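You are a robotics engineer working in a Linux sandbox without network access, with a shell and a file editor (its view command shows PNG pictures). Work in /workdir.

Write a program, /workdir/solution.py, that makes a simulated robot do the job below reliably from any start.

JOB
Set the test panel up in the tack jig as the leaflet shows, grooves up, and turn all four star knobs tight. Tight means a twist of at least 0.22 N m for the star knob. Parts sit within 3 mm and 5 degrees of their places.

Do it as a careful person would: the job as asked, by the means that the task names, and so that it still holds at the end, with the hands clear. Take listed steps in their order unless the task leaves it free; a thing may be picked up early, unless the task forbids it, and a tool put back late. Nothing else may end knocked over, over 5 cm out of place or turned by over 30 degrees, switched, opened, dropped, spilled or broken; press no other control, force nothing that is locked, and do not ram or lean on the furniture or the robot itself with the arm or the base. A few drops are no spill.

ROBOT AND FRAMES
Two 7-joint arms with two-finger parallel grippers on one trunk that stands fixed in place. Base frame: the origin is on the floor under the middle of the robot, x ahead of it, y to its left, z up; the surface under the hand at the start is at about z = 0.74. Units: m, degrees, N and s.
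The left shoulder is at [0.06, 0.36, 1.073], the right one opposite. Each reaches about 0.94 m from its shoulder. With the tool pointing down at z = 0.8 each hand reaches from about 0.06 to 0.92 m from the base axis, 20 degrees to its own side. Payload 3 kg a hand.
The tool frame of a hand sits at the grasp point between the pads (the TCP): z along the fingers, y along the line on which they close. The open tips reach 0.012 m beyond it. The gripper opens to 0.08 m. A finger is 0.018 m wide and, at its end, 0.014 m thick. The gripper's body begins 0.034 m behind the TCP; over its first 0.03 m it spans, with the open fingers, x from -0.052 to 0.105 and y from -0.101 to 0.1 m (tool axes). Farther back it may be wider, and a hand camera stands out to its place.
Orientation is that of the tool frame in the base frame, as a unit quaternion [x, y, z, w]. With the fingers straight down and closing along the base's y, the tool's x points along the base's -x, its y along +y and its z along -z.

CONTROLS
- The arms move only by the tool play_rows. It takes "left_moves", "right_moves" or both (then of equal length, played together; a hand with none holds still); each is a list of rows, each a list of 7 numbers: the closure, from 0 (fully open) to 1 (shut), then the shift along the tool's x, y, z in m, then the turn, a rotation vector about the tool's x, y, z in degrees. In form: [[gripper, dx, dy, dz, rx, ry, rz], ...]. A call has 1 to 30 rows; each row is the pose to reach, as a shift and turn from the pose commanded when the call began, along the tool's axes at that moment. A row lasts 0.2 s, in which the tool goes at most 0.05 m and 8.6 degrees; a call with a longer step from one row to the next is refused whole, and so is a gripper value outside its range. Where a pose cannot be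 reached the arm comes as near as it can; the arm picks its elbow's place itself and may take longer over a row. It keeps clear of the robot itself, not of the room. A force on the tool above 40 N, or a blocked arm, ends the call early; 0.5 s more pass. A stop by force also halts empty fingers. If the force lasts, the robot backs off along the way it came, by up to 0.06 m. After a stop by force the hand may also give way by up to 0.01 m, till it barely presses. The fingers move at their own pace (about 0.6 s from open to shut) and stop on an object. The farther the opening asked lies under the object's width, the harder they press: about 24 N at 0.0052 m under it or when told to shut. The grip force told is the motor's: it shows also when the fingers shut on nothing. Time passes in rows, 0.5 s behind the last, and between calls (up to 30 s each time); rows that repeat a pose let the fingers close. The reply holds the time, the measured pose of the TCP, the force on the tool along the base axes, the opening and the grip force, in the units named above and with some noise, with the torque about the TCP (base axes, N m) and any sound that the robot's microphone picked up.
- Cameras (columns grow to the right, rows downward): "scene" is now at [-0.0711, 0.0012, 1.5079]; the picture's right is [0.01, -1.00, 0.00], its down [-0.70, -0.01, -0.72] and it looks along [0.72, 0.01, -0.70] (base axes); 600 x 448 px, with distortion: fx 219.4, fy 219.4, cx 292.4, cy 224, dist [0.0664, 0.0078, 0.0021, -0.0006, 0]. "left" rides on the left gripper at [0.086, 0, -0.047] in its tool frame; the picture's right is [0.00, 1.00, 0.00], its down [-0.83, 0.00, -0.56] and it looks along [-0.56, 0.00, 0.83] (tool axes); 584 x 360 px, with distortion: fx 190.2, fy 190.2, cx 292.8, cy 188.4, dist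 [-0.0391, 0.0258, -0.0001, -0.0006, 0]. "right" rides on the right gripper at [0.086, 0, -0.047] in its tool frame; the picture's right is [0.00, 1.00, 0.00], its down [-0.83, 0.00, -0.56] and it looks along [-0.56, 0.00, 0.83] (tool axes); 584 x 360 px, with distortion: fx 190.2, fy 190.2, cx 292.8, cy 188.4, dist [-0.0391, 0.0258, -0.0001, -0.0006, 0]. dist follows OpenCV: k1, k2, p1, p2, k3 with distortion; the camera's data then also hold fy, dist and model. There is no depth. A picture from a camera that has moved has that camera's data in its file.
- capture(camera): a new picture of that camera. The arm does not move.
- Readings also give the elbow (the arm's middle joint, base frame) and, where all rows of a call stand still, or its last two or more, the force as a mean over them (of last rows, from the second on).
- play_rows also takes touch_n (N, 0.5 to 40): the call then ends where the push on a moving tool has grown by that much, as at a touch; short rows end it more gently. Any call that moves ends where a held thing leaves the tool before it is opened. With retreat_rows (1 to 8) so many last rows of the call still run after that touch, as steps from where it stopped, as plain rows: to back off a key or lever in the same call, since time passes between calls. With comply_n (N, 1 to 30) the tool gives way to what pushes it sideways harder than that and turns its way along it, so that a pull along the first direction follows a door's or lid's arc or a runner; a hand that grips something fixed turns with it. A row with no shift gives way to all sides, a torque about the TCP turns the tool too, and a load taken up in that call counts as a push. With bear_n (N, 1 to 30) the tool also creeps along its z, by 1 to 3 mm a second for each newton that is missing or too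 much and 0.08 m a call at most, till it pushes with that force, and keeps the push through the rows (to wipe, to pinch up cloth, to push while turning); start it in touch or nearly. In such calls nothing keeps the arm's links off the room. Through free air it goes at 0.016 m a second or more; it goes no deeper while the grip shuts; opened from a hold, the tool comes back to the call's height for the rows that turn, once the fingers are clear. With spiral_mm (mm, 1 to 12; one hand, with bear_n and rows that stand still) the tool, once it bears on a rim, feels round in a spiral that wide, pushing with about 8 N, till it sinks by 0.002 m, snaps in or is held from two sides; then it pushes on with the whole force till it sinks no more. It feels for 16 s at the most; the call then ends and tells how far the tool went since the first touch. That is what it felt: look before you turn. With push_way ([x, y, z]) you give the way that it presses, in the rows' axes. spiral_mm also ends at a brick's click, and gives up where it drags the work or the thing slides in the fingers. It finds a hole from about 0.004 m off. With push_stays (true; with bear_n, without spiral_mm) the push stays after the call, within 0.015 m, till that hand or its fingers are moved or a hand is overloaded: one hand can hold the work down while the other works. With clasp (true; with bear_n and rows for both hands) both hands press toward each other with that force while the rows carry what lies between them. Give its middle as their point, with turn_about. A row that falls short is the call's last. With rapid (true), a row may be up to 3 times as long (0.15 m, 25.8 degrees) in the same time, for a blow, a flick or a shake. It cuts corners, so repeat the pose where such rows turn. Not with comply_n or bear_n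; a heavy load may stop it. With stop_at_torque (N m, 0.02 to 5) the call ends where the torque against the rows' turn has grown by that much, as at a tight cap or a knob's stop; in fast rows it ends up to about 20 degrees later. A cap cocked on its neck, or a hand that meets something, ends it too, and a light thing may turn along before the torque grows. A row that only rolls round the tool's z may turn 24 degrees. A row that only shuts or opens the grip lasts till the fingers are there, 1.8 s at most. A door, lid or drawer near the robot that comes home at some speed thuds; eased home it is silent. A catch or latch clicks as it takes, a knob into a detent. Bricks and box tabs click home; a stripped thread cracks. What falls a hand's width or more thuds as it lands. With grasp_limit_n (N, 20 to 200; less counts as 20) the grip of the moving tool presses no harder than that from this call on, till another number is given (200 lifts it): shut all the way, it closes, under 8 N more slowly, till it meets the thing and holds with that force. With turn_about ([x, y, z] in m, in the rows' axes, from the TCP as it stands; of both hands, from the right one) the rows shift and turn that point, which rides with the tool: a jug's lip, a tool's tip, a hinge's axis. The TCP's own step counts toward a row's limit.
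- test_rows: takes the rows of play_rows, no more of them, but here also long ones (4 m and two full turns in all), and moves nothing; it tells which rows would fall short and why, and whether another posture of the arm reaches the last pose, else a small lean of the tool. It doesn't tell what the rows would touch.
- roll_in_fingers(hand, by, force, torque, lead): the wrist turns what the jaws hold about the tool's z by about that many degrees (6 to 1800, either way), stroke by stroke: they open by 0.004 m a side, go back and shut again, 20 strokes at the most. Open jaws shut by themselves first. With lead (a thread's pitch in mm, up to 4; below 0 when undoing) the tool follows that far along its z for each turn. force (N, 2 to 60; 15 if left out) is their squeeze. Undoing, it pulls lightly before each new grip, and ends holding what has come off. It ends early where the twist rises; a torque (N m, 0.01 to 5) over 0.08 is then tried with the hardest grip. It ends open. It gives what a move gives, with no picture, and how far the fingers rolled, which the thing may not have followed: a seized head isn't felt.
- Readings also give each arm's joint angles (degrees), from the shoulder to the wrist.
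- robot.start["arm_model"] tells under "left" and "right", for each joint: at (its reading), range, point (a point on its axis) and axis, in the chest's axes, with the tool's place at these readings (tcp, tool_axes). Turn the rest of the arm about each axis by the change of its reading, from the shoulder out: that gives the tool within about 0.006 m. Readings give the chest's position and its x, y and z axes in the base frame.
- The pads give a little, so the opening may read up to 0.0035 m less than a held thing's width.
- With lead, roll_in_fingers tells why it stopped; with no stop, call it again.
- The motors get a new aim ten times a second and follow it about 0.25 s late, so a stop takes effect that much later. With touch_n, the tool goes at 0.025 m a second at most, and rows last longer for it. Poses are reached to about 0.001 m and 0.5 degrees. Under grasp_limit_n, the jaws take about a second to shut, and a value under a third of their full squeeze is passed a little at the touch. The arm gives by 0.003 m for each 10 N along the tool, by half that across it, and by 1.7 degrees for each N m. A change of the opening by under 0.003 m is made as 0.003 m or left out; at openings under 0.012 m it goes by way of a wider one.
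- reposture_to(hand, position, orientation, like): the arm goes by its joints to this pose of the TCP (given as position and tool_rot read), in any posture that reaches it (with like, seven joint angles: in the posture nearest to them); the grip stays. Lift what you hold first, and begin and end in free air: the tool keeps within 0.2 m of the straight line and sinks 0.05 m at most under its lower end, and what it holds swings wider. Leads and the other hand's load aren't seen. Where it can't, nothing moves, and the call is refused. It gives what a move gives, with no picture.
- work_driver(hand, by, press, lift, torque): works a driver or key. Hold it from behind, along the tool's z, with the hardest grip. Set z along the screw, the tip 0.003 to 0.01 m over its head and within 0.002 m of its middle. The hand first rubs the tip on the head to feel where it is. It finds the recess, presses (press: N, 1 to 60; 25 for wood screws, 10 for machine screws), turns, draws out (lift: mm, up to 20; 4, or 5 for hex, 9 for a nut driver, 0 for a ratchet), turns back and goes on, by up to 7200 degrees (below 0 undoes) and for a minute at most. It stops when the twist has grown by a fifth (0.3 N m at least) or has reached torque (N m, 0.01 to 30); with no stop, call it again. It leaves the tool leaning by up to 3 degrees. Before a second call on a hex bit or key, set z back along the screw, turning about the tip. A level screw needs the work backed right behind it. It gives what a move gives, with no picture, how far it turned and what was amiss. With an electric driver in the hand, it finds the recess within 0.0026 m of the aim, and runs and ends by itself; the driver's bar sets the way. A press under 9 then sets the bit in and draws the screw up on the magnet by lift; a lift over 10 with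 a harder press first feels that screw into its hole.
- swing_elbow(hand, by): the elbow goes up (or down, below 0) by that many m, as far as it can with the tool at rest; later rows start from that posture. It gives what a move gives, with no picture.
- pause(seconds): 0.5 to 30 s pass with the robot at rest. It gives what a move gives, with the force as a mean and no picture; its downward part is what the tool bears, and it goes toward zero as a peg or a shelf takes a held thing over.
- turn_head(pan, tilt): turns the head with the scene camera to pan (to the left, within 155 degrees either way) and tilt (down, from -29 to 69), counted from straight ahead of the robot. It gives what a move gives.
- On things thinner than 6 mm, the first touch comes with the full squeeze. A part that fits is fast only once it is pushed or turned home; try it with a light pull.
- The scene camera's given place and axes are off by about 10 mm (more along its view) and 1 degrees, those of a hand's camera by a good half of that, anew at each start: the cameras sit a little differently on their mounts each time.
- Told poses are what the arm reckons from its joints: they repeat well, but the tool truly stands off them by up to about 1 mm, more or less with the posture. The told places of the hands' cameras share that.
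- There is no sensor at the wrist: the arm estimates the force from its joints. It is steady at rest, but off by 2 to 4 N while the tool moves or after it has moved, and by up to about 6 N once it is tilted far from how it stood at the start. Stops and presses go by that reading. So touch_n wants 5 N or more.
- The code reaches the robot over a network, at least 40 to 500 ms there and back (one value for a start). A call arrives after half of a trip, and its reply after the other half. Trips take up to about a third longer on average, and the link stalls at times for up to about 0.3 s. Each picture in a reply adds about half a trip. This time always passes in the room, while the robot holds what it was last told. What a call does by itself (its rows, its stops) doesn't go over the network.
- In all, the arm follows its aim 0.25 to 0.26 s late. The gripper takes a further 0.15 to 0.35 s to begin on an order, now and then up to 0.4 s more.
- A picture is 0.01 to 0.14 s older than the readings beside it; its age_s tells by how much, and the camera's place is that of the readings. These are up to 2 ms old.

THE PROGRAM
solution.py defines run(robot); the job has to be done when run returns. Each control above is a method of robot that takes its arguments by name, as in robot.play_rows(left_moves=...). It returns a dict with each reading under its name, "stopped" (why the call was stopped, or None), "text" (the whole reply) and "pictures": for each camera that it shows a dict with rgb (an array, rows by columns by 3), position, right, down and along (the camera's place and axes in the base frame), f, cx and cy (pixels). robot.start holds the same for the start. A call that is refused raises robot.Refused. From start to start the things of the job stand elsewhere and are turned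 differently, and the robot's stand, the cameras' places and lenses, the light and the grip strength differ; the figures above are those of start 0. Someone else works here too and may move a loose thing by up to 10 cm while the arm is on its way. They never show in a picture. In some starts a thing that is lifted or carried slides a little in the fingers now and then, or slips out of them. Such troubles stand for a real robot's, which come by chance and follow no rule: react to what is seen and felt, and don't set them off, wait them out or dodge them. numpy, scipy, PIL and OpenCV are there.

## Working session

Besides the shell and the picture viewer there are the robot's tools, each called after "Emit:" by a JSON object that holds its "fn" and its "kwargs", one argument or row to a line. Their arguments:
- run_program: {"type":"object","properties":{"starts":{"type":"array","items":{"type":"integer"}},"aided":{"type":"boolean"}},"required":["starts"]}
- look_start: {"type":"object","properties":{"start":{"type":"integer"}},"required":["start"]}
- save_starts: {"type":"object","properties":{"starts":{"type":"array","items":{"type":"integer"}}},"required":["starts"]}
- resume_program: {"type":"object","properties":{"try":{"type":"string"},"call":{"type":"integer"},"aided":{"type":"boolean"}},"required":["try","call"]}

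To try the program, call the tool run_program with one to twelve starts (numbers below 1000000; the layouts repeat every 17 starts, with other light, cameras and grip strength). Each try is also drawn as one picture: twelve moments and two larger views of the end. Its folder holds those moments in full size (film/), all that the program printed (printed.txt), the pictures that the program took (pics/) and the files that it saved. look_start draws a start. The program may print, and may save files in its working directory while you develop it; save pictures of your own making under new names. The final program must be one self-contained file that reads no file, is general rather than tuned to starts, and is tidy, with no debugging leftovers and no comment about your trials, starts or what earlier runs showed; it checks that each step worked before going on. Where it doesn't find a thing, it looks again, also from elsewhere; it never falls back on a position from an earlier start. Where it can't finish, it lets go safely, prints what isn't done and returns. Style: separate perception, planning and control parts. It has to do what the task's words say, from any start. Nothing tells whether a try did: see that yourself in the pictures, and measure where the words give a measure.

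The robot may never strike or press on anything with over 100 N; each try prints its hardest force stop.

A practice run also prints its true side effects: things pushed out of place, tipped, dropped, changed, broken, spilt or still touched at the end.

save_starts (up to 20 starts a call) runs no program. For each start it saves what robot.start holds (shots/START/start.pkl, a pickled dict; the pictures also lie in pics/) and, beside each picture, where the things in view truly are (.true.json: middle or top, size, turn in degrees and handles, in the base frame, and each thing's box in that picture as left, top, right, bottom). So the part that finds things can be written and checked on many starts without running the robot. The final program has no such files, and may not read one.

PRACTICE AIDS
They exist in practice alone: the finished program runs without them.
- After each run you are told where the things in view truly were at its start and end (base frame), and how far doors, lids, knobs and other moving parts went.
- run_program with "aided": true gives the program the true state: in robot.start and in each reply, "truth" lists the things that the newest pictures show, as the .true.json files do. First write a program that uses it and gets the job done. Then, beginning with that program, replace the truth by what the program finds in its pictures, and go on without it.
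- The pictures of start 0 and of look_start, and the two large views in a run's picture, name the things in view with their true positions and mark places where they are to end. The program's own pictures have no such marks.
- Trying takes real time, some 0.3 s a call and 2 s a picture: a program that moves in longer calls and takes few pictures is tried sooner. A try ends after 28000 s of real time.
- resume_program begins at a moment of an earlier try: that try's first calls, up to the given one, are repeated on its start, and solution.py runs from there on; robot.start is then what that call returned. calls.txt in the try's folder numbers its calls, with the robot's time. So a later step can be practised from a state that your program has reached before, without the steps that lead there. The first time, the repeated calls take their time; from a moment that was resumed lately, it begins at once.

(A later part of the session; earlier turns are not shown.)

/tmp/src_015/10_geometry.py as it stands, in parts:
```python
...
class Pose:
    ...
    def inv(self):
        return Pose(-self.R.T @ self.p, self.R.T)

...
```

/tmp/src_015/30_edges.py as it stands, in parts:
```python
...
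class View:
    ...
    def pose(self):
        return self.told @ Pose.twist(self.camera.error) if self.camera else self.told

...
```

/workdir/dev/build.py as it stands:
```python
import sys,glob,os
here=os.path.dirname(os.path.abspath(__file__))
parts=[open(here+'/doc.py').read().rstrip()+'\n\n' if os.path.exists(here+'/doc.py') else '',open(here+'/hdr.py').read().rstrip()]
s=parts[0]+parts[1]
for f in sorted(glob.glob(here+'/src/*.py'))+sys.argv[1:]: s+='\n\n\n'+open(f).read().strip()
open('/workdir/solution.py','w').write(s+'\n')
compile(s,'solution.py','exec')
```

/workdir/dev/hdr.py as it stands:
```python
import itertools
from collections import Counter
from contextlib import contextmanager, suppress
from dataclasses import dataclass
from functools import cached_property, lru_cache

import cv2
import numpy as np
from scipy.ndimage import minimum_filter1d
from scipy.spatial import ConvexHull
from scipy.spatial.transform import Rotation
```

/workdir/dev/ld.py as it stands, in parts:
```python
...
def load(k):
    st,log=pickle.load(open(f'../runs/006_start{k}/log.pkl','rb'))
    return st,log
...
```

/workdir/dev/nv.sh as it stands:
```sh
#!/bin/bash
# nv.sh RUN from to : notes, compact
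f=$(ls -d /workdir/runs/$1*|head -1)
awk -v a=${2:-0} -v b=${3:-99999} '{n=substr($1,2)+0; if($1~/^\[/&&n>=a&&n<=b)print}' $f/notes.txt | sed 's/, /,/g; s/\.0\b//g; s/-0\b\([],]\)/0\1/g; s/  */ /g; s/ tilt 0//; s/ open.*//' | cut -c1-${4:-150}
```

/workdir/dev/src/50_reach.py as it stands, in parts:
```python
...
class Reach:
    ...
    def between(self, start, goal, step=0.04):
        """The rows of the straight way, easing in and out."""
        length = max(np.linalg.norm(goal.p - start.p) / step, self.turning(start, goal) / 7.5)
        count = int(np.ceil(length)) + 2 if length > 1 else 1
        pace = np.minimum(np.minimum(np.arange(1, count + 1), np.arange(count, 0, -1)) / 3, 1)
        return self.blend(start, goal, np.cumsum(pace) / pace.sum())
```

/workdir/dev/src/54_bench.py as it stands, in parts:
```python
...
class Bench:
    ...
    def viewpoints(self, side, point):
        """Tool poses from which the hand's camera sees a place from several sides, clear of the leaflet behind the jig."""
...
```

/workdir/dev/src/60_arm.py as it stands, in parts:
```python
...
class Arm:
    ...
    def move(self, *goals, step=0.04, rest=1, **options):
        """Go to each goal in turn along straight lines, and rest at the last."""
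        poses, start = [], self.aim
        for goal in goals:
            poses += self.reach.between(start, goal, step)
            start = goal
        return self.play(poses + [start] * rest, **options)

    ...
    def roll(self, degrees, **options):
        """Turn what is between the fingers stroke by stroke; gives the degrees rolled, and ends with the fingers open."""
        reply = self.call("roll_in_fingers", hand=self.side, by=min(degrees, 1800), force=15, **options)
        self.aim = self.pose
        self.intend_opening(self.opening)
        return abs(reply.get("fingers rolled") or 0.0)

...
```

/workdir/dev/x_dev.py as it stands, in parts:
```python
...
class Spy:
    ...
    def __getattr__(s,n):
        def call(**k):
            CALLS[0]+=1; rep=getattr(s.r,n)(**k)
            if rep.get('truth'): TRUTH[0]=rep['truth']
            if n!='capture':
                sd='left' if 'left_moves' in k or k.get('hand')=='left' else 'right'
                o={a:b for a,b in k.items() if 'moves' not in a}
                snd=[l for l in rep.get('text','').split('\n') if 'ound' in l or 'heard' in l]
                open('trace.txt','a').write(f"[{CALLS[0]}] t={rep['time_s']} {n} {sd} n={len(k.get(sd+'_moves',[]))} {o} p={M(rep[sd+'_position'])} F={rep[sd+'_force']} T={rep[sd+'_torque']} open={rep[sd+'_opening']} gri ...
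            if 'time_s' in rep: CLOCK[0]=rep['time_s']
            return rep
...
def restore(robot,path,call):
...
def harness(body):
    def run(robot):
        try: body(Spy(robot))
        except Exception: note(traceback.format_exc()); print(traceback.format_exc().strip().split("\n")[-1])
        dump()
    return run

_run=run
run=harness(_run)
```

Emit:
{"fn": "run_program", "kwargs": {
  "starts": [27,28,29,30,31,32,33,35,38],
  "aided": true
}}

```text
start 27: the program ran to its end; ended at 2361 s after 811 calls; force stops 0; side effects: none; picture: runs/018_start27/film.png
truly, at the start (base frame, m): stop pin middle [0.771, -0.146, 0.77], turned -94.0 degrees; stop pin middle [0.767, -0.197, 0.77], turned -94.0 degrees; stop pin middle [0.763, -0.249, 0.77], turned -94.0 degrees; stop pin middle [0.759, -0.301, 0.77], turned -94.0 degrees; backing bar middle [0.58, 0.323, 0.747], turned -100.0 degrees; sill plank middle [0.898, 0.308, 0.759], turned -84.0 degrees; clamp bar middle [0.821, -0.275, 0.746], turned -90.0 degrees; backing bar middle [0.646, 0.388, 0.747], turned -93.0 degrees; sill plank middle [0.712, 0.319, 0.759], turned 86.0 degrees; clamp bar middle [0.91, -0.193, 0.746], turned -86.0 degrees; middle plank middle [0.801, 0.306, 0.751], turned -80.0 degrees; run-off tab middle [0.583, -0.062, 0.758], turned -121.0 degrees; run-off tab middle [0.621, -0.225, 0.758], turned -78.0 degrees; run-off tab middle [0.595, -0.28, 0.758], turned -93.0 degrees; run-off tab middle [0.616, -0.365, 0.758], turned -55.0 degrees; star knob middle [0.657, -0.155, 0.753], turned -29.0 degrees
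truly, at the end (base frame, m): stop pin middle [0.84, 0.1, 0.768], turned -130.0 degrees; stop pin middle [0.671, 0.0, 0.768], turned 32.0 degrees; stop pin middle [0.839, 0.0, 0.768], turned 15.0 degrees; stop pin middle [0.67, 0.1, 0.768], turned 33.0 degrees; sill plank middle [0.801, 0.049, 0.794], turned -90.0 degrees; clamp bar middle [0.816, 0.05, 0.819], turned 90.0 degrees; sill plank middle [0.707, 0.05, 0.794], turned 90.0 degrees; clamp bar middle [0.693, 0.049, 0.819], turned -90.0 degrees; middle plank middle [0.754, 0.05, 0.786], turned -90.0 degrees; run-off tab middle [0.777, 0.146, 0.778], turned 91.0 degrees; run-off tab middle [0.733, 0.146, 0.778], turned 90.0 degrees; run-off tab middle [0.733, -0.046, 0.778], turned -90.0 degrees; run-off tab middle [0.777, -0.046, 0.778], turned 90.0 degrees; star knob middle [0.816, 0.15, 0.838], turned -86.0 degrees; star knob middle [0.694, 0.15, 0.838], turned -80.0 degrees; star knob middle [0.694, -0.05, 0.838], turned 60.0 degrees
Setback: the backing bar slipped out of the fingers
Setback: the far sill plank doesn't go in
Setback: the far sill plank doesn't go in
Setback: the near right star knob doesn't go in
The panel is set up and all four knobs are tight.

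start 28: the program ran to its end; ended at 2026 s after 655 calls; force stops 0; side effects: none; picture: runs/018_start28/film.png
truly, at the start (base frame, m): stop pin middle [0.775, -0.152, 0.77], turned -104.0 degrees; stop pin middle [0.763, -0.202, 0.77], turned -104.0 degrees; stop pin middle [0.75, -0.253, 0.77], turned -104.0 degrees; stop pin middle [0.738, -0.303, 0.77], turned -104.0 degrees; backing bar middle [0.56, 0.29, 0.747], turned -92.0 degrees; sill plank middle [0.902, 0.379, 0.759], turned -109.0 degrees; clamp bar middle [0.839, -0.238, 0.746], turned -92.0 degrees; backing bar middle [0.608, 0.382, 0.747], turned -96.0 degrees; sill plank middle [0.69, 0.371, 0.759], turned 89.0 degrees; clamp bar middle [0.91, -0.214, 0.746], turned -93.0 degrees; middle plank middle [0.779, 0.324, 0.751], turned -82.0 degrees; run-off tab middle [0.573, -0.167, 0.758], turned -73.0 degrees; run-off tab middle [0.587, -0.221, 0.758], turned -81.0 degrees; run-off tab middle [0.588, -0.31, 0.758], turned -75.0 degrees; run-off tab middle [0.637, -0.414, 0.758], turned -104.0 degrees; star knob middle [0.637, -0.16, 0.753], turned -16.0 degrees
truly, at the end (base frame, m): stop pin middle [0.839, 0.1, 0.768], turned -139.0 degrees; stop pin middle [0.671, 0.0, 0.768], turned 16.0 degrees; stop pin middle [0.671, 0.1, 0.768], turned 19.0 degrees; stop pin middle [0.839, 0.0, 0.768], turned 19.0 degrees; sill plank middle [0.803, 0.049, 0.794], turned -90.0 degrees; clamp bar middle [0.816, 0.051, 0.819], turned 90.0 degrees; sill plank middle [0.708, 0.05, 0.794], turned 89.0 degrees; clamp bar middle [0.693, 0.05, 0.819], turned -90.0 degrees; middle plank middle [0.756, 0.05, 0.786], turned -90.0 degrees; run-off tab middle [0.777, 0.146, 0.778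], turned -90.0 degrees; run-off tab middle [0.733, 0.146, 0.778], turned 90.0 degrees; run-off tab middle [0.777, -0.046, 0.778], turned 90.0 degrees; run-off tab middle [0.733, -0.045, 0.778], turned -90.0 degrees; star knob middle [0.694, 0.15, 0.838], turned -73.0 degrees; star knob middle [0.816, 0.15, 0.838], turned -164.0 degrees; star knob middle [0.694, -0.05, 0.838], turned 1.0 degrees
Setback: the backing bar isn't between the pads as it should be
Setback: the backing bar isn't between the pads as it should be
The panel is set up and all four knobs are tight.

start 29: the program ran to its end; ended at 977 s after 381 calls; force stops 0; side effects: none; picture: runs/018_start29/film.png
truly, at the start (base frame, m): stop pin middle [0.78, -0.159, 0.77], turned -91.0 degrees; stop pin middle [0.778, -0.211, 0.77], turned -91.0 degrees; stop pin middle [0.777, -0.263, 0.77], turned -91.0 degrees; stop pin middle [0.776, -0.315, 0.77], turned -91.0 degrees; backing bar middle [0.574, 0.252, 0.747], turned -94.0 degrees; sill plank middle [0.897, 0.347, 0.759], turned -91.0 degrees; clamp bar middle [0.843, -0.241, 0.746], turned -90.0 degrees; backing bar middle [0.64, 0.348, 0.747], turned -91.0 degrees; sill plank middle [0.714, 0.289, 0.759], turned 95.0 degrees; clamp bar middle [0.91, -0.205, 0.746], turned -83.0 degrees; middle plank middle [0.81, 0.316, 0.751], turned -82.0 degrees; run-off tab middle [0.578, -0.062, 0.758], turned -72.0 degrees; run-off tab middle [0.583, -0.165, 0.758], turned -112.0 degrees; run-off tab middle [0.598, -0.248, 0.758], turned -88.0 degrees; run-off tab middle [0.623, -0.355, 0.758], turned -79.0 degrees; star knob middle [0.681, -0.135, 0.753], turned 21.0 degrees
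truly, at the end (base frame, m): stop pin middle [0.78, -0.159, 0.77], turned -91.0 degrees; stop pin middle [0.778, -0.211, 0.77], turned -91.0 degrees; stop pin middle [0.777, -0.263, 0.77], turned -91.0 degrees; stop pin middle [0.776, -0.315, 0.77], turned -91.0 degrees; backing bar middle [0.782, 0.05, 0.767], turned 90.0 degrees; sill plank middle [0.897, 0.347, 0.759], turned -91.0 degrees; clamp bar middle [0.843, -0.241, 0.746], turned -90.0 degrees; backing bar middle [0.63, 0.32, 0.749], turned 90.0 degrees; sill plank middle [0.715, 0.289, 0.759], turned 95.0 degrees; clamp bar middle [0.91, -0.205, 0.746], turned -83.0 degrees; middle plank middle [0.81, 0.316, 0.751], turned -82.0 degrees; run-off tab middle [0.578, -0.062, 0.758], turned -72.0 degrees; run-off tab middle [0.583, -0.165, 0.758], turned -112.0 degrees; run-off tab middle [0.598, -0.248, 0.758], turned -88.0 degrees; run-off tab middle [0.623, -0.355, 0.758], turned -79.0 degrees; star knob middle [0.681, -0.135, 0.753], turned 21.0 degrees
Setback: the fingers didn't get down beside the backing bar
Setback: the backing bar slipped out of the fingers
Giving up: the near backing bar couldn't be fitted
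Not done: the near backing bar isn't fitted; the far left run-off tab isn't fitted; the near left run-off tab isn't fitted; the far right run-off tab isn't fitted; the near right run-off tab isn't fitted; the middle plank isn't fitted; the near sill plank isn't fitted; the far sill plank isn't fitted; the far left stop pin isn't fitted; the near left stop pin isn't fitted; the far right stop pin isn't fitted; the near right stop pin isn't fitted; the far clamp bar isn't fitted; the near clamp bar isn't fitted; the far left star knob isn't fitted; the near left star knob isn't fitted; the far right star knob isn't fitted; the near right star knob isn't fitted; the far left star knob isn't tight; the near left star knob isn't tight; the far right star knob isn't tight; the near right star knob isn't tight

start 30: the program ran to its end; ended at 866 s after 327 calls; force stops 1, the hardest at 40 N; side effects: none; picture: runs/018_start30/film.png
truly, at the start (base frame, m): stop pin middle [0.762, -0.15, 0.77], turned -84.0 degrees; stop pin middle [0.768, -0.202, 0.77], turned -84.0 degrees; stop pin middle [0.774, -0.254, 0.77], turned -84.0 degrees; stop pin middle [0.779, -0.305, 0.77], turned -84.0 degrees; backing bar middle [0.576, 0.34, 0.747], turned -80.0 degrees; sill plank middle [0.91, 0.35, 0.759], turned -76.0 degrees; clamp bar middle [0.839, -0.258, 0.746], turned -90.0 degrees; backing bar middle [0.632, 0.362, 0.747], turned -83.0 degrees; sill plank middle [0.714, 0.371, 0.759], turned 92.0 degrees; clamp bar middle [0.91, -0.289, 0.746], turned -98.0 degrees; middle plank middle [0.802, 0.318, 0.751], turned -87.0 degrees; run-off tab middle [0.594, -0.106, 0.758], turned -115.0 degrees; run-off tab middle [0.589, -0.21, 0.758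], turned -66.0 degrees; run-off tab middle [0.563, -0.307, 0.758], turned -81.0 degrees; run-off tab middle [0.62, -0.413, 0.758], turned -63.0 degrees; star knob middle [0.607, -0.037, 0.753], turned 2.0 degrees
truly, at the end (base frame, m): stop pin middle [0.762, -0.15, 0.77], turned -84.0 degrees; stop pin middle [0.768, -0.202, 0.77], turned -84.0 degrees; stop pin middle [0.774, -0.254, 0.77], turned -84.0 degrees; stop pin middle [0.779, -0.305, 0.77], turned -84.0 degrees; backing bar middle [0.782, 0.05, 0.767], turned 90.0 degrees; sill plank middle [0.91, 0.35, 0.759], turned -76.0 degrees; clamp bar middle [0.839, -0.258, 0.746], turned -90.0 degrees; backing bar middle [0.728, 0.05, 0.767], turned -90.0 degrees; sill plank middle [0.714, 0.371, 0.759], turned 92.0 degrees; clamp bar middle [0.91, -0.289, 0.746], turned -98.0 degrees; middle plank middle [0.802, 0.318, 0.751], turned -87.0 degrees; run-off tab middle [0.632, -0.179, 0.758], turned -110.0 degrees; run-off tab middle [0.613, 0.318, 0.758], turned -150.0 degrees; run-off tab middle [0.563, -0.307, 0.758], turned -81.0 degrees; run-off tab middle [0.62, -0.413, 0.758], turned -63.0 degrees; star knob middle [0.607, -0.037, 0.753], turned 2.0 degrees
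Setback: the backing bar slipped out of the fingers
Setback: the grip missed the backing bar
Setback: the grip missed the run-off tab
Setback: the run-off tab slipped out of the fingers
Setback: the right arm didn't get where it was to go
Setback: the run-off tab slipped out of the fingers
Setback: the left arm didn't get where it was to go
Setback: the left arm didn't get where it was to go
Setback: the left arm didn't get where it was to go
Setback: the left arm didn't get where it was to go
Setback: the left arm didn't get where it was to go
Setback: the left arm didn't get where it was to go
Setback: the left arm didn't get where it was to go
Setback: the left arm didn't get where it was to go
Setback: the left arm didn't get where it was to go
Setback: the left arm didn't get where it was to go
Giving up: the far left run-off tab couldn't be fitted
Not done: the far left run-off tab isn't fitted; the near left run-off tab isn't fitted; the far right run-off tab isn't fitted; the near right run-off tab isn't fitted; the middle plank isn't fitted; the near sill plank isn't fitted; the far sill plank isn't fitted; the far left stop pin isn't fitted; the near left stop pin isn't fitted; the far right stop pin isn't fitted; the near right stop pin isn't fitted; the far clamp bar isn't fitted; the near clamp bar isn't fitted; the far left star knob isn't fitted; the near left star knob isn't fitted; the far right star knob isn't fitted; the near right star knob isn't fitted; the far left star knob isn't tight; the near left star knob isn't tight; the far right star knob isn't tight; the near right star knob isn't tight

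start 31: the program ran to its end; ended at 2106 s after 702 calls; force stops 0; side effects: none; picture: runs/018_start31/film.png
truly, at the start (base frame, m): stop pin middle [0.777, -0.182, 0.77], turned -94.0 degrees; stop pin middle [0.774, -0.233, 0.77], turned -94.0 degrees; stop pin middle [0.771, -0.285, 0.77], turned -94.0 degrees; stop pin middle [0.767, -0.337, 0.77], turned -94.0 degrees; backing bar middle [0.562, 0.25, 0.747], turned -91.0 degrees; sill plank middle [0.877, 0.336, 0.759], turned -103.0 degrees; clamp bar middle [0.838, -0.254, 0.746], turned -87.0 degrees; backing bar middle [0.638, 0.323, 0.747], turned -98.0 degrees; sill plank middle [0.702, 0.322, 0.759], turned 90.0 degrees; clamp bar middle [0.928, -0.217, 0.746], turned -81.0 degrees; middle plank middle [0.779, 0.346, 0.751], turned -92.0 degrees; run-off tab middle [0.614, -0.168, 0.758], turned -98.0 degrees; run-off tab middle [0.594, -0.241, 0.758], turned -93.0 degrees; run-off tab middle [0.615, -0.301, 0.758], turned -92.0 degrees; run-off tab middle [0.575, -0.373, 0.758], turned -89.0 degrees; star knob middle [0.592, -0.036, 0.753], turned -6.0 degrees
truly, at the end (base frame, m): stop pin middle [0.839, 0.1, 0.768], turned -128.0 degrees; stop pin middle [0.67, 0.1, 0.768], turned 30.0 degrees; stop pin middle [0.839, 0.0, 0.768], turned 26.0 degrees; stop pin middle [0.67, 0.0, 0.768], turned 34.0 degrees; sill plank middle [0.802, 0.051, 0.794], turned -90.0 degrees; clamp bar middle [0.816, 0.05, 0.819], turned 90.0 degrees; sill plank middle [0.706, 0.05, 0.794], turned 90.0 degrees; clamp bar middle [0.693, 0.05, 0.819], turned -90.0 degrees; middle plank middle [0.754, 0.051, 0.786], turned -90.0 degrees; run-off tab middle [0.777, 0.146, 0.778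], turned -90.0 degrees; run-off tab middle [0.733, 0.146, 0.778], turned 90.0 degrees; run-off tab middle [0.733, -0.046, 0.778], turned -90.0 degrees; run-off tab middle [0.777, -0.046, 0.778], turned 90.0 degrees; star knob middle [0.816, 0.15, 0.838], turned -135.0 degrees; star knob middle [0.816, -0.05, 0.838], turned -60.0 degrees; star knob middle [0.694, -0.05, 0.838], turned 0.0 degrees
Setback: the run-off tab slipped out of the fingers
Setback: the run-off tab slipped out of the fingers
Setback: the sill plank slipped out of the fingers
The panel is set up and all four knobs are tight.

start 32: the program ran to its end; ended at 2344 s after 776 calls; force stops 0; side effects: none; picture: runs/018_start32/film.png
truly, at the start (base frame, m): stop pin middle [0.761, -0.138, 0.77], turned -97.0 degrees; stop pin middle [0.755, -0.19, 0.77], turned -97.0 degrees; stop pin middle [0.749, -0.241, 0.77], turned -97.0 degrees; stop pin middle [0.743, -0.293, 0.77], turned -97.0 degrees; backing bar middle [0.576, 0.225, 0.747], turned -88.0 degrees; sill plank middle [0.914, 0.375, 0.759], turned -111.0 degrees; clamp bar middle [0.833, -0.249, 0.746], turned -90.0 degrees; backing bar middle [0.636, 0.304, 0.747], turned -96.0 degrees; sill plank middle [0.697, 0.334, 0.759], turned 90.0 degrees; clamp bar middle [0.9, -0.287, 0.746], turned -79.0 degrees; middle plank middle [0.792, 0.352, 0.751], turned -77.0 degrees; run-off tab middle [0.606, -0.06, 0.758], turned -77.0 degrees; run-off tab middle [0.577, -0.184, 0.758], turned -89.0 degrees; run-off tab middle [0.607, -0.265, 0.758], turned -94.0 degrees; run-off tab middle [0.588, -0.334, 0.758], turned -113.0 degrees; star knob middle [0.584, -0.128, 0.753], turned -17.0 degrees
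truly, at the end (base frame, m): stop pin middle [0.839, 0.1, 0.768], turned -80.0 degrees; stop pin middle [0.67, 0.0, 0.768], turned 31.0 degrees; stop pin middle [0.67, 0.1, 0.768], turned 30.0 degrees; stop pin middle [0.839, 0.0, 0.768], turned 23.0 degrees; sill plank middle [0.802, 0.051, 0.794], turned -90.0 degrees; clamp bar middle [0.816, 0.05, 0.819], turned -90.0 degrees; sill plank middle [0.706, 0.049, 0.794], turned 90.0 degrees; clamp bar middle [0.693, 0.05, 0.819], turned 90.0 degrees; middle plank middle [0.755, 0.049, 0.786], turned -90.0 degrees; run-off tab middle [0.777, 0.146, 0.778], turned 90.0 degrees; run-off tab middle [0.733, 0.146, 0.778], turned 90.0 degrees; run-off tab middle [0.777, -0.046, 0.778], turned 90.0 degrees; run-off tab middle [0.733, -0.046, 0.778], turned -90.0 degrees; star knob middle [0.816, 0.15, 0.838], turned -80.0 degrees; star knob middle [0.694, 0.15, 0.838], turned -74.0 degrees; star knob middle [0.694, -0.05, 0.838], turned -180.0 degrees
Setback: the run-off tab slipped out of the fingers
Setback: the star knob came off its stud
Setback: the star knob slipped out of the fingers
The panel is set up and all four knobs are tight.

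start 33: the program ran to its end; ended at 2015 s after 592 calls; force stops 0; side effects: none; picture: runs/018_start33/film.png
truly, at the start (base frame, m): stop pin middle [0.746, -0.162, 0.77], turned -83.0 degrees; stop pin middle [0.752, -0.213, 0.77], turned -83.0 degrees; stop pin middle [0.759, -0.265, 0.77], turned -83.0 degrees; stop pin middle [0.765, -0.316, 0.77], turned -83.0 degrees; backing bar middle [0.586, 0.291, 0.747], turned -90.0 degrees; sill plank middle [0.907, 0.369, 0.759], turned -74.0 degrees; clamp bar middle [0.837, -0.276, 0.746], turned -87.0 degrees; backing bar middle [0.627, 0.303, 0.747], turned -92.0 degrees; sill plank middle [0.698, 0.293, 0.759], turned 84.0 degrees; clamp bar middle [0.906, -0.226, 0.746], turned -84.0 degrees; middle plank middle [0.797, 0.347, 0.751], turned -98.0 degrees; run-off tab middle [0.566, -0.101, 0.758], turned -91.0 degrees; run-off tab middle [0.605, -0.158, 0.758], turned -127.0 degrees; run-off tab middle [0.567, -0.242, 0.758], turned -95.0 degrees; run-off tab middle [0.614, -0.355, 0.758], turned -112.0 degrees; star knob middle [0.668, -0.166, 0.753], turned -5.0 degrees
truly, at the end (base frame, m): stop pin middle [0.839, 0.1, 0.768], turned -49.0 degrees; stop pin middle [0.671, 0.0, 0.768], turned 40.0 degrees; stop pin middle [0.671, 0.1, 0.768], turned 42.0 degrees; stop pin middle [0.839, 0.0, 0.768], turned 39.0 degrees; sill plank middle [0.803, 0.05, 0.794], turned -90.0 degrees; clamp bar middle [0.816, 0.05, 0.819], turned 90.0 degrees; sill plank middle [0.707, 0.049, 0.794], turned 89.0 degrees; clamp bar middle [0.694, 0.05, 0.819], turned -90.0 degrees; middle plank middle [0.755, 0.049, 0.786], turned -90.0 degrees; run-off tab middle [0.777, 0.145,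 0.778], turned 90.0 degrees; run-off tab middle [0.733, -0.046, 0.778], turned 90.0 degrees; run-off tab middle [0.733, 0.145, 0.778], turned 90.0 degrees; run-off tab middle [0.777, -0.046, 0.778], turned 90.0 degrees; star knob middle [0.816, 0.15, 0.838], turned -81.0 degrees; star knob middle [0.694, 0.15, 0.838], turned -77.0 degrees; star knob middle [0.694, -0.05, 0.838], turned 0.0 degrees
The panel is set up and all four knobs are tight.

start 35: the program ran to its end; ended at 2289 s after 643 calls; force stops 0; side effects: none; picture: runs/018_start35/film.png
truly, at the start (base frame, m): stop pin middle [0.735, -0.222, 0.77], turned -81.0 degrees; stop pin middle [0.744, -0.273, 0.77], turned -81.0 degrees; stop pin middle [0.752, -0.324, 0.77], turned -81.0 degrees; stop pin middle [0.76, -0.376, 0.77], turned -81.0 degrees; backing bar middle [0.585, 0.33, 0.747], turned -96.0 degrees; sill plank middle [0.907, 0.375, 0.759], turned -103.0 degrees; clamp bar middle [0.832, -0.289, 0.746], turned -92.0 degrees; backing bar middle [0.633, 0.34, 0.747], turned -90.0 degrees; sill plank middle [0.691, 0.313, 0.759], turned 95.0 degrees; clamp bar middle [0.901, -0.299, 0.746], turned -80.0 degrees; middle plank middle [0.768, 0.3, 0.751], turned -88.0 degrees; run-off tab middle [0.605, -0.125, 0.758], turned -100.0 degrees; run-off tab middle [0.573, -0.201, 0.758], turned -106.0 degrees; run-off tab middle [0.623, -0.238, 0.758], turned -77.0 degrees; run-off tab middle [0.595, -0.362, 0.758], turned -97.0 degrees; star knob middle [0.572, -0.071, 0.753], turned 9.0 degrees
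truly, at the end (base frame, m): stop pin middle [0.839, 0.1, 0.768], turned -110.0 degrees; stop pin middle [0.67, 0.0, 0.768], turned 51.0 degrees; stop pin middle [0.839, 0.0, 0.768], turned 35.0 degrees; stop pin middle [0.671, 0.1, 0.768], turned 53.0 degrees; sill plank middle [0.802, 0.051, 0.794], turned -90.0 degrees; clamp bar middle [0.816, 0.051, 0.819], turned 90.0 degrees; sill plank middle [0.706, 0.05, 0.794], turned 89.0 degrees; clamp bar middle [0.694, 0.049, 0.819], turned 90.0 degrees; middle plank middle [0.755, 0.051, 0.786], turned 90.0 degrees; run-off tab middle [0.777, 0.146, 0.778], turned 90.0 degrees; run-off tab middle [0.733, 0.146, 0.778], turned 90.0 degrees; run-off tab middle [0.777, -0.046, 0.778], turned 90.0 degrees; run-off tab middle [0.733, -0.046, 0.778], turned -89.0 degrees; star knob middle [0.816, 0.15, 0.838], turned -1.0 degrees; star knob middle [0.694, 0.15, 0.838], turned -76.0 degrees; star knob middle [0.816, -0.05, 0.838], turned -60.0 degrees
Setback: the sill plank isn't where it was
Setback: the grip missed the star knob
The panel is set up and all four knobs are tight.

start 38: the program ran to its end; ended at 2230 s after 724 calls; force stops 0; side effects: none; picture: runs/018_start38/film.png
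truly, at the start (base frame, m): stop pin middle [0.746, -0.221, 0.77], turned -79.0 degrees; stop pin middle [0.756, -0.272, 0.77], turned -79.0 degrees; stop pin middle [0.766, -0.323, 0.77], turned -79.0 degrees; stop pin middle [0.776, -0.374, 0.77], turned -79.0 degrees; backing bar middle [0.588, 0.227, 0.747], turned -81.0 degrees; sill plank middle [0.91, 0.359, 0.759], turned -65.0 degrees; clamp bar middle [0.833, -0.274, 0.746], turned -87.0 degrees; backing bar middle [0.639, 0.363, 0.747], turned -91.0 degrees; sill plank middle [0.702, 0.331, 0.759], turned 99.0 degrees; clamp bar middle [0.884, -0.275, 0.746], turned -89.0 degrees; middle plank middle [0.789, 0.38, 0.751], turned -87.0 degrees; run-off tab middle [0.577, -0.099, 0.758], turned -124.0 degrees; run-off tab middle [0.569, -0.157, 0.758], turned -99.0 degrees; run-off tab middle [0.578, -0.222, 0.758], turned -78.0 degrees; run-off tab middle [0.583, -0.33, 0.758], turned -68.0 degrees; star knob middle [0.69, -0.138, 0.753], turned -16.0 degrees
truly, at the end (base frame, m): stop pin middle [0.839, 0.1, 0.768], turned -108.0 degrees; stop pin middle [0.67, 0.1, 0.768], turned 45.0 degrees; stop pin middle [0.84, 0.0, 0.768], turned 45.0 degrees; stop pin middle [0.67, 0.0, 0.768], turned 52.0 degrees; sill plank middle [0.801, 0.05, 0.794], turned -90.0 degrees; clamp bar middle [0.816, 0.05, 0.819], turned 90.0 degrees; sill plank middle [0.706, 0.05, 0.794], turned 90.0 degrees; clamp bar middle [0.693, 0.05, 0.819], turned -90.0 degrees; middle plank middle [0.754, 0.051, 0.786], turned -90.0 degrees; run-off tab middle [0.733, 0.146, 0.778], turned -90.0 degrees; run-off tab middle [0.733, -0.046, 0.778], turned -90.0 degrees; run-off tab middle [0.777, 0.146, 0.778], turned -90.0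 degrees; run-off tab middle [0.777, -0.045, 0.778], turned 90.0 degrees; star knob middle [0.694, 0.15, 0.838], turned -80.0 degrees; star knob middle [0.816, 0.15, 0.838], turned -145.0 degrees; star knob middle [0.816, -0.05, 0.838], turned 0.0 degrees
Setback: the clamp bar isn't where it was
Setback: the star knob came off its stud
Setback: the near left star knob doesn't go in
The panel is set up and all four knobs are tight.
```

```bash
cd /workdir/dev; ./nv.sh 018_start30 36 215 170 | grep -v "review\|lower" 
```

```text
[37] sight 0.51 [-0.2,0.6,0] [0,0,0.2] true [-1,0.5,0.2] yaw -0.2
[45] SETBACK the backing bar slipped out of the fingers
[53] search backing bar [782.2,49.6,780.6] at [780.4,50.6,775.9] 112 0.24 true [1.6,-0.6,-8.9] yaw -0.9
[53] MOVE backing bar left 4 [780.4,50.6,775.9] tilt 112>90 lean -1>0 w 15 to [593.7,200,748.3] t=134
[61] SETBACK the grip missed the backing bar
[69] search backing bar [780.4,50.6,775.9] at [782.3,49.8,766.8] 0 0.2 true [-0.3,0.2,0.2] yaw 0.1
[69] FIT the near backing bar left 0.1 [0,0.7,15.9] lean 10 t=183
[71] sight 0.53 [-0.4,0.2,0] [0,0,0.3] true [-1,0.2,0.2] yaw -0
[79] slide [0. 0.8 0. 0. ] 0.18
[79] held [-0.5,0.7,-0.1] [0,0,0] true [-0.7,-0.4,1.2] yaw 0.3 tilt 1
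[84] sits the near backing bar 1 0.84 [0.6,0.7,0] [0,0,-0.1] true [0,0,-0.5] yaw 0
[84] FIT the far left run-off tab left 0.1 [0.6,0,35.4] lean 10 t=224
[86] sight 0.71 [0.8,0.6,0] [0,0,0.1] true [-0.6,0.1,0.2] yaw -0.4
[92] SETBACK the grip missed the run-off tab
[101] search run-off tab [594.6,-106.1,757.8] at [631.9,-179.2,757.8] 0 0.52 true [0.1,0.2,0.2] yaw -0.3
[109] closer [631.7,-179.4,757.8] 0 0.63 true [0.3,0.4,0.2] yaw -0.3
[109] FIT the far left run-off tab left 0.1 [0.6,0,35.4] lean 10 t=294
[113] sight 0.76 [-0.1,-0.1,0] [0,0,-0.1] true [-0.7,0.3,0.2] yaw -0.2
[119] SETBACK the run-off tab slipped out of the fingers
[129] search run-off tab [590.1,-201.2,807.5] at [563.1,-226.7,752.3] 90 0.48 true [-0.1,-0.3,0.7] yaw 0.1 tilt 90
[129] MOVE run-off tab right 3.6 [563.1,-226.7,752.3] tilt 90>15 lean -20>55 w 30 to [794.5,-430.2,742.7] t=353
[138] SHORT [6.5,-6.1,-7.3] 15
[139] SHORT [3,-3.5,-17.5] 10
[143] slide [-0.5 -0.8 0. 0. ] 0.3
[143] held [0,0,0] [0,0,0] true [-0.8,-0.4,1.3] yaw 0.3 tilt 90
[144] set down 0
[147] SETBACK the right arm didn't get where it was to go
[155] search run-off tab [563.5,-225.9,752.3] at [563.3,-227,752.3] 90 0.49 true [-0.3,0,0.7] yaw 0 tilt 90
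[155] MOVE run-off tab left 2.9 [563.3,-227,752.3] tilt 90>15 lean -20>55 w 30 to [615.6,320,742.7] t=438
[165] SETBACK the run-off tab slipped out of the fingers
[173] search run-off tab [621,321.9,781.3] at [624.3,310.1,752.3] 90 0.41 true [-0.3,-0.1,0.7] yaw 0.2 tilt 90
[173] MOVE run-off tab left 3.4 [624.3,310.1,752.3] tilt 90>90 lean -30>45 w 37 to [615.7,338.5,757.2] t=496
[182] slide [-2. 0.8 0. 0. ] -0.03
[182] held [0,0,0] [0,0,0] true [-2,-0.4,-0.3] yaw -74.6 tilt 90
[183] set down 0.5
[193] search run-off tab [616.2,319.8,757.2] at [610.1,320,754.3] 90 0.49 true [-0.1,0,0.7] yaw -89.5 tilt 90
[193] MOVE run-off tab left 3 [610.1,320,754.3] tilt 90>15 lean -20>55 w 26 to [615.6,320,743.2] t=557
[202] slide [7. 0.4 0. 0. ] 0.36
[202] held [-5.8,0,4] [0,0,0] true [-1.8,-0.8,6.5] yaw 0.1 tilt 15
[203] set down -7
[208] SHORT [1.9,0.1,2.1] 71
[209] SHORT [2.9,0.1,2.9] 69
[210] SHORT [4.2,-0.4,3.6] 132
[211] SHORT [5.4,-0.1,4.9] 111
[212] SHORT [6.9,-0.5,6.1] 171
[213] SHORT [7.4,-0.8,7.4] 161
[213] search run-off tab [619.7,322.3,761] at [606,317.7,756.1] 21 0.42 true [7,0.3,1.9] yaw -1.8
[213] MOVE run-off tab left 0.7 [606,317.7,756.1] tilt 21>0 lean 10>-10 w 26 to [615.6,320,739.3] t=610
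[214] SHORT [-0.6,-4.5,-14.5] 121
[215] SHORT [2.2,-4.1,-11.7] 115
```

```bash
cd /workdir/dev; cat tv.sh; ./tv.sh 018_start30 136 147; ./tv.sh 018_start30 199 215; grep -n "" /workdir/runs/018_start30/calls.txt | sed -n '207,210p' | cut -c1-600; ls /workdir/runs/018_start30
```

```text
#!/bin/bash
f=$(ls -d /workdir/runs/$1*|head -1)
awk -v a=${2:-0} -v b=${3:-99999} '{n=substr($1,2)+0; if(n>=a&&n<=b)print}' $f/trace.txt | sed "s/, /,/g; s/play_rows //; s/'push_way': [^]]*\]//; s/ T=[^]]*\]//; s/ j4=.* stop=/ /; s/None \[\]//; s/stopped in row//; s/the force on the tool changed.*/touch/; s/{} //; s/ hand)/)/" | cut -c1-${4:-190}
[136] t=380.1 right n=30 p=[655.1,-302.2,810.3] F=[-1.9,-0.5,-0.6] open=0.0296 grip=32.0 
[137] t=385.5 right n=23 p=[737.6,-380.2,825.4] F=[-0.7,0.4,-3.3] open=0.0296 grip=32.7 
[138] t=390.1 right n=25 p=[785.9,-424.1,800.6] F=[-0.9,-1.9,-2.5] open=0.0296 grip=32.1 
[139] t=391.8 right n=9 p=[789.4,-426.7,810.8] F=[-0.5,-1.3,-1.7] open=0.0296 grip=31.9 
[140] t=398.8 right n=28 p=[706.1,-349.1,818.2] F=[-0.8,-1.9,-1.1] open=0.0296 grip=32.0 
[141] t=404.8 right n=26 p=[620.4,-269.2,799.7] F=[0.0,0.0,-0.5] open=0.0296 grip=32.0 
[142] t=409.3 right n=18 p=[571.2,-222.7,783.3] F=[0.8,-1.3,-0.8] open=0.0296 grip=32.0 
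[144] t=412.8 right n=12 {'touch_n': 7} p=[571.4,-222.4,761.8] F=[-0.5,-1.3,0.0] open=0.0296 grip=31.9  10 (right): touch
[145] t=414.5 right n=2 p=[571.4,-223.4,761.7] F=[0.2,-1.4,-0.4] open=0.0456 grip=0.1 
[146] t=416.9 right n=8 p=[571.0,-222.8,821.3] F=[1.1,-1.3,-0.2] open=0.0456 grip=0.1 
[147] t=418.6 right n=4 p=[571.2,-223.6,841.4] F=[0.7,-1.0,-0.4] open=0.0456 grip=0.1 
[199] t=575.6 left n=5 p=[610.4,319.9,780.7] F=[0.6,-0.5,-2.4] open=0.0256 grip=32.4 
[200] t=581.9 left n=27 p=[613.1,319.6,792.3] F=[0.3,-0.2,-3.9] open=0.0256 grip=31.7 
[201] t=587.1 left n=22 p=[614.8,319.3,784.4] F=[0.6,-0.8,-4.6] open=0.0256 grip=31.9 
[203] t=590.6 left n=10 {'touch_n': 7} p=[614.9,319.5,762.5] F=[-0.4,0.3,0.0] open=0.0256 grip=31.9 
[204] t=592.3 left n=2 p=[614.9,319.8,761.8] F=[-0.2,-0.8,-3.5] open=0.0376 grip=0.2 
[205] t=594.5 left n=7 p=[615.2,319.1,821.2] F=[0.7,0.1,-3.6] open=0.0376 grip=0.2 
[206] t=599.0 left n=16 p=[619.4,322.1,873.9] F=[0.9,-1.6,-3.9] open=0.0796 grip=0.0 
[208] t=601.5 left n=21 p=[617.8,322.2,872.2] F=[0.4,0.4,-1.4] open=0.0796 grip=0.0 
[209] t=602.9 left n=18 p=[616.8,322.2,871.4] F=[0.6,-1.1,-2.2] open=0.0796 grip=0.0 
[210] t=605.0 left n=23 p=[615.5,322.7,870.7] F=[0.0,-0.3,-3.0] open=0.0796 grip=0.0 
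[211] t=607.0 left n=25 p=[614.3,322.4,869.4] F=[0.5,-0.7,-3.7] open=0.0796 grip=0.0 
[212] t=608.7 left n=24 p=[612.8,322.8,868.2] F=[-0.1,0.6,-2.0] open=0.0796 grip=0.0 
[213] t=610.4 left n=23 p=[612.3,323.1,866.9] F=[1.3,-0.4,-1.1] open=0.0796 grip=0.1 
[214] t=614.6 left n=27 p=[609.4,322.5,864.1] F=[0.2,0.2,-2.4] open=0.0416 grip=0.1 
[215] t=616.3 left n=26 p=[606.6,322.1,861.3] F=[1.5,-0.4,-1.6] open=0.0416 grip=0.1 
207:207 599.3 s capture
208:208 601.5 s play_rows
209:209 602.9 s play_rows
210:210 605.0 s play_rows
calls.txt
film
film.png
log.pkl
notes.txt
pics
printed.txt
snaps.pkl
solution.py
trace.txt
```

```bash
cd /workdir/runs/018_start30; sed -n '/^\[\(13[4-9]\|14[0-2]\|16[0-9]\|18[0-9]\|19[5-9]\|20[0-9]\|21[0-4]\)\]/p' trace.txt | sed 's/ play_rows//; s/{.*}//; s/F=.*j4/j4/; s/stop=None.*//' | cut -c1-100 | tr '\n' '|' | sed 's/|/\n/g' | awk 'NR%1==0' | cut -d' ' -f1,3- ; cd /workdir/dev; python - <<'EOF'
import pickle,numpy as np
S=pickle.load(open('/workdir/runs/018_start30/snaps.pkl','rb')); d=S[min(S)]
print(d['start']['arm_model']['left'])
print(d['start']['arm_model']['right'])
EOF
```

```text
[134] right n=2  p=[571.0, -223.4, 761.7] j4=111.3 j7=-161.3 
[135] right n=5  p=[571.0, -223.3, 781.7] j4=112.1 j7=-162.0 
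[136] right n=30  p=[655.1, -302.2, 810.3] j4=121.1 j7=-24.8 
[137] right n=23  p=[737.6, -380.2, 825.4] j4=118.5 j7=71.8 
[138] right n=25  p=[785.9, -424.1, 800.6] j4=104.9 j7=118.6 
[139] right n=9  p=[789.4, -426.7, 810.8] j4=104.8 j7=119.9 
[140] right n=28  p=[706.1, -349.1, 818.2] j4=121.4 j7=33.7 
[141] right n=26  p=[620.4, -269.2, 799.7] j4=118.4 j7=-85.1 
[142] right n=18  p=[571.2, -222.7, 783.3] j4=112.3 j7=-163.5 
[160] left n=7  p=[563.0, -226.9, 758.4] j4=63.5 j7=97.7 
[161] left n=2  p=[563.0, -226.8, 758.4] j4=63.5 j7=97.6 
[162] left n=5  p=[563.3, -226.9, 779.2] j4=65.2 j7=97.2 
[163] left n=30  p=[598.6, 133.1, 796.3] j4=121.5 j7=18.3 
[164] left n=14  p=[615.9, 319.0, 783.1] j4=127.9 j7=-14.2 stop=stopped in row 12 (left hand
[165] left n=5  p=[615.5, 318.9, 823.3] j4=130.6 j7=-19.5 
[166] left n=16  p=[621.0, 322.0, 874.8] j4=136.1 j7=-155.0 
[168] left n=21  p=[621.4, 321.6, 874.0] j4=124.4 j7=-84.5 
[180] left n=30  p=[610.1, 320.3, 785.4] j4=128.4 j7=-47.7 
[181] left n=2  p=[609.8, 320.2, 785.2] j4=128.3 j7=-47.7 
[183] left n=13  p=[610.2, 319.8, 763.6] j4=127.1 j7=-47.4 stop=stopped in row 11 (left hand
[184] left n=2  p=[610.2, 319.8, 763.6] j4=127.1 j7=-47.4 
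[185] left n=7  p=[608.9, 319.5, 823.4] j4=129.8 j7=-47.3 
[186] left n=10  p=[615.3, 320.0, 874.1] j4=134.7 j7=-138.9 
[188] left n=21  p=[616.3, 320.4, 874.1] j4=125.3 j7=-76.7 
[196] left n=4  p=[610.1, 319.9, 800.5] j4=123.1 j7=118.5 
[197] left n=7  p=[610.7, 320.0, 760.0] j4=121.9 j7=112.8 
[198] left n=2  p=[610.7, 320.1, 760.2] j4=121.9 j7=112.8 
[199] left n=5  p=[610.4, 319.9, 780.7] j4=123.0 j7=107.3 
[200] left n=27  p=[613.1, 319.6, 792.3] j4=125.8 j7=43.0 
[201] left n=22  p=[614.8, 319.3, 784.4] j4=120.5 j7=23.2 
[203] left n=10  p=[614.9, 319.5, 762.5] j4=119.1 j7=23.6 
[204] left n=2  p=[614.9, 319.8, 761.8] j4=119.1 j7=23.6 
[205] left n=7  p=[615.2, 319.1, 821.2] j4=122.1 j7=20.8 
[206] left n=16  p=[619.4, 322.1, 873.9] j4=104.2 j7=-32.1 
[208] left n=21  p=[617.8, 322.2, 872.2] j4=98.4 j7=6.7 
[209] left n=18  p=[616.8, 322.2, 871.4] j4=98.8 j7=8.6 
[210] left n=23  p=[615.5, 322.7, 870.7] j4=98.9 j7=34.2 
[211] left n=25  p=[614.3, 322.4, 869.4] j4=99.1 j7=54.5 
[212] left n=24  p=[612.8, 322.8, 868.2] j4=99.2 j7=65.0 
[213] left n=23  p=[612.3, 323.1, 866.9] j4=99.3 j7=75.4 
[214] left n=27  p=[609.4, 322.5, 864.1] j4=99.4 j7=80.7 
{'at': [4.51, -0.71, 2.29, 126.86, 0.01, 53.86, 6.76], 'range': [[-164.0, 164.0], [-99.0, 99.0], [-164.0, 164.0], [6.0, 174.0], [-164.0, 164.0], [-33.0, 179.0], [-209.0, 119.0]], 'point': [[0.06, 0.36, 0.0], [0.06, 0.36, 0.0], [0.0561, 0.3603, 0.316], [0.138, 0.3505, 0.317], [0.4942, 0.3081, 0.1571], [0.4942, 0.3081, 0.1571], [0.5816, 0.2978, 0.0501]], 'axis': [[0.0, 0.0, -1.0], [0.0787, 0.9969, 0.0], [0.0124, -0.001, -0.9999], [0.1184, 0.993, 0.0005], [-0.8019, 0.0953, 0.5898], [0.1183, 0.993, 0.0003], [0.0001, -0.0003, 1.0]], 'slides': [False, False, False, False, False, False, False], 'tcp': [0.5816, 0.2978, -0.0499],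 'tool_axes': [[-1.0, 0.0006, 0.0001], [0.0006, 1.0, 0.0003], [-0.0001, 0.0003, -1.0]]}
{'at': [15.68, -3.04, 5.28, 113.64, 0.25, 69.35, 20.88], 'range': [[-164.0, 164.0], [-99.0, 99.0], [-164.0, 164.0], [6.0, 174.0], [-164.0, 164.0], [-33.0, 179.0], [-209.0, 119.0]], 'point': [[0.06, -0.36, 0.0], [0.06, -0.36, 0.0], [0.0439, -0.3645, 0.3156], [0.1208, -0.335, 0.3199], [0.4837, -0.1964, 0.2619], [0.4837, -0.1964, 0.2619], [0.566, -0.1651, 0.155]], 'axis': [[0.0, 0.0, 1.0], [-0.2702, 0.9628, 0.0], [-0.051, -0.0143, 0.9986], [-0.3576, 0.9339, -0.0049], [0.8747, 0.3331, -0.352], [-0.3562, 0.9344, -0.0009], [0.0009, -0.0006, -1.0]], 'slides': [False, False, False, False, False, False, False], 'tcp': [0.5661, -0.1652, 0.055], 'tool_axes': [[-1.0, 0.0003, -0.0009], [0.0003, 1.0, -0.0006], [0.0009, -0.0006, -1.0]]}
```

```bash
cd /workdir/dev; sed -i "s/ j4={rep\[sd+'_joint angles'\]\[3\]} j7={rep\[sd+'_joint angles'\]\[6\]}/ j={[round(x) for x in rep[sd+'_joint angles']]}/" x_dev.py; sed -i 's/s\/ j4=.\* stop=\/ \/;/s\/ stop=\/ \/;/' tv.sh; sed -i "s/            if n!='capture':/            if n=='test_rows': open('trace.txt','a').write(f'[{CALLS[0]}] test {rep.get(\"text\")}\\\\n')\n            elif n!='capture':/" x_dev.py; grep -n "test_rows" -A2 x_dev.py | cut -c1-150
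cat > x_exp.py <<'EOF'
def body(robot):
    print(robot.start['left_joint angles'], robot.start['left_position'])
    J=restore(robot,'/workdir/runs/018_start30/snaps.pkl',193); arm=J.crew.arms['left']
    poses=J.scout.bench.viewpoints('left',arm.pose.p)
    print([round(arm.reach.roll(p)) for p in poses], arm.reach.roll(arm.pose))
    for goal in poses[1:3]:
        ps=arm.reach.between(arm.aim,goal)
        steps=[arm.aim.inv()@p for p in ps]
        rows=[[0,*s.p.tolist(),*Rotation.from_matrix(s.R).as_rotvec(degrees=True).tolist()] for s in steps]
        r=robot.test_rows(left_moves=rows); print({k:v for k,v in r.items() if k!='pictures'})
    r=arm.call('play_rows',left_moves=rows); print(r['text'])
    arm.aim=arm.pose
    try:
        r=arm.call('reposture_to',hand='left',position=arm.pose.p.tolist(),orientation=Rotation.from_matrix(arm.pose.R).as_quat().tolist(),like=list(arm.easy_posture)); print(r['text'])
    except Setback as e: print(e)
    arm.aim=arm.pose
    for goal in poses:
        print(arm.move(goal)); print(robot.pause(seconds=0.5)['left_joint angles'])
run=harness(body)
EOF
sed -i 's/^run=harness(_run)/run=harness(_run)/' x_dev.py; python build.py x_dev.py x_exp.py
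```

```text
48:            if n=='test_rows': open('trace.txt','a').write(f'[{CALLS[0]}] test {rep.get("text")}\n')
49-            elif n!='capture':
50-                sd='left' if 'left_moves' in k or k.get('hand')=='left' else 'right'
```

Emit:
{"fn": "resume_program", "kwargs": {
  "try": "018_start30",
  "call": 206,
  "aided": true
}}

```text
start 30: the program ran to its end; ended at 632 s after 13 calls; force stops 1, the hardest at 40 N; side effects: none; picture: runs/019_start30/film.png
truly, at the start (base frame, m): stop pin middle [0.762, -0.15, 0.77], turned -84.0 degrees; stop pin middle [0.768, -0.202, 0.77], turned -84.0 degrees; stop pin middle [0.774, -0.254, 0.77], turned -84.0 degrees; stop pin middle [0.779, -0.305, 0.77], turned -84.0 degrees; backing bar middle [0.576, 0.34, 0.747], turned -80.0 degrees; sill plank middle [0.91, 0.35, 0.759], turned -76.0 degrees; clamp bar middle [0.839, -0.258, 0.746], turned -90.0 degrees; backing bar middle [0.632, 0.362, 0.747], turned -83.0 degrees; sill plank middle [0.714, 0.371, 0.759], turned 92.0 degrees; clamp bar middle [0.91, -0.289, 0.746], turned -98.0 degrees; middle plank middle [0.802, 0.318, 0.751], turned -87.0 degrees; run-off tab middle [0.594, -0.106, 0.758], turned -115.0 degrees; run-off tab middle [0.589, -0.21, 0.758], turned -66.0 degrees; run-off tab middle [0.563, -0.307, 0.758], turned -81.0 degrees; run-off tab middle [0.62, -0.413, 0.758], turned -63.0 degrees; star knob middle [0.607, -0.037, 0.753], turned 2.0 degrees
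truly, at the end (base frame, m): stop pin middle [0.762, -0.15, 0.77], turned -84.0 degrees; stop pin middle [0.768, -0.202, 0.77], turned -84.0 degrees; stop pin middle [0.774, -0.254, 0.77], turned -84.0 degrees; stop pin middle [0.779, -0.305, 0.77], turned -84.0 degrees; backing bar middle [0.782, 0.05, 0.767], turned 90.0 degrees; sill plank middle [0.91, 0.35, 0.759], turned -76.0 degrees; clamp bar middle [0.839, -0.258, 0.746], turned -90.0 degrees; backing bar middle [0.728, 0.05, 0.767], turned -90.0 degrees; sill plank middle [0.714, 0.371, 0.759], turned 92.0 degrees; clamp bar middle [0.91, -0.289, 0.746], turned -98.0 degrees; middle plank middle [0.802, 0.318, 0.751], turned -87.0 degrees; run-off tab middle [0.632, -0.179, 0.758], turned -110.0 degrees; run-off tab middle [0.613, 0.318, 0.758], turned -150.0 degrees; run-off tab middle [0.563, -0.307, 0.758], turned -81.0 degrees; run-off tab middle [0.62, -0.413, 0.758], turned -63.0 degrees; star knob middle [0.607, -0.037, 0.753], turned 2.0 degrees
size': [0.03, 0.026, 0.037], 'yaw': -150.0, 'tilt': 0, 'foot_top_z': [0.74, 0.777]}, {'name': 'run-off tab', 'centre': [0.563, -0.307, 0.758], 'size': [0.03, 0.026, 0.037], 'yaw': -81.0, 'tilt': 0, 'foot_top_z': [0.74, 0.777]}, {'name': 'run-off tab', 'centre': [0.62, -0.413, 0.758], 'size': [0.03, 0.026, 0.037], 'yaw': -63.0, 'tilt': 0, 'foot_top_z': [0.74, 0.777]}, {'name': 'star knob', 'centre': [0.607, -0.037, 0.753], 'size': [0.04, 0.035, 0.026], 'yaw': 2.0, 'tilt': 0, 'foot_top_z': [0.74, 0.766]}]}
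time_s: 601.6
left_position: [0.6171, 0.3226, 0.8719]
left_tool_rot: [0.979, 0.146, 0.138, 0.031]
left_force: [-0.3, -0.3, -2.2]
left_torque: [0.0, -0.06, -0.07]
left_opening: 0.0796
left_grip_force: 0.1
left_joint angles: [14.0, 34.4, -15.2, 98.7, -163.2, -32.6, 6.6]
left_elbow: [0.3019, 0.322, 1.2889]
left hand out of reach, approached as far as the arm can: row 5 (row 5: joint 5, 6 at its end (1 is at the shoulder); short by 0.002 m and 3.0 degrees)
right_position: [0.42, -0.5598, 0.9795]
right_tool_rot: [0.001, 1.0, 0.002, -0.001]
right_force: [-0.1, -0.3, -0.8]
right_torque: [0.03, 0.1, -0.04]
right_opening: 0.0796
right_grip_force: 0.1
right_joint angles: [-17.2, -16.0, -12.1, 150.5, -4.5, 45.5, -25.6]
right_elbow: [0.0461, -0.3738, 1.3989]
left joints allow a turn about the tool's z of: [210.0, -110.0]
chest position: [-0.0002, 0.0, 1.0731]
chest axes: [[1.0, 0.0, 0.0], [0.0, 1.0, 0.0], [0.0, 0.0, 1.0]]
head pan, tilt: [0.3, 44.2]
stops so far: 1, the hardest at 40 N
time_s: 605.4
left_position: [0.6169, 0.3229, 0.8715]
left_tool_rot: [0.979, 0.145, 0.137, 0.032]
left_force: [0.0, -0.2, -2.0]
left_torque: [-0.05, 0.03, 0.01]
left_opening: 0.0796
left_grip_force: 0.0
left_joint angles: [-70.8, 52.9, 72.9, 129.1, -82.3, 44.4, -108.0]
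left_elbow: [0.2219, 0.586, 1.2438]
right_position: [0.4199, -0.5598, 0.9795]
right_tool_rot: [0.001, 1.0, 0.002, -0.001]
right_force: [-0.2, -0.4, 0.1]
right_torque: [-0.01, 0.08, -0.05]
right_opening: 0.0796
right_grip_force: 0.0
right_joint angles: [-17.2, -16.0, -12.1, 150.5, -4.5, 45.5, -25.6]
right_elbow: [0.0461, -0.3738, 1.3989]
chest position: [-0.0003, 0.0001, 1.0731]
chest axes: [[1.0, 0.0, 0.0001], [0.0, 1.0, -0.0001], [-0.0001, 0.0001, 1.0]]
head pan, tilt: [0.3, 44.2]
stops so far: 1, the hardest at 40 N
True
[-50.0, 32.7, 54.7, 122.8, -39.8, 44.1, 96.7]
True
[-60.1, 37.4, 62.3, 127.6, -58.5, 36.9, 39.1]
True
[-63.9, 52.3, 72.3, 120.5, -61.8, 58.6, -51.3]
True
[-72.6, 55.6, 74.4, 130.1, -89.2, 44.6, -124.9]
```

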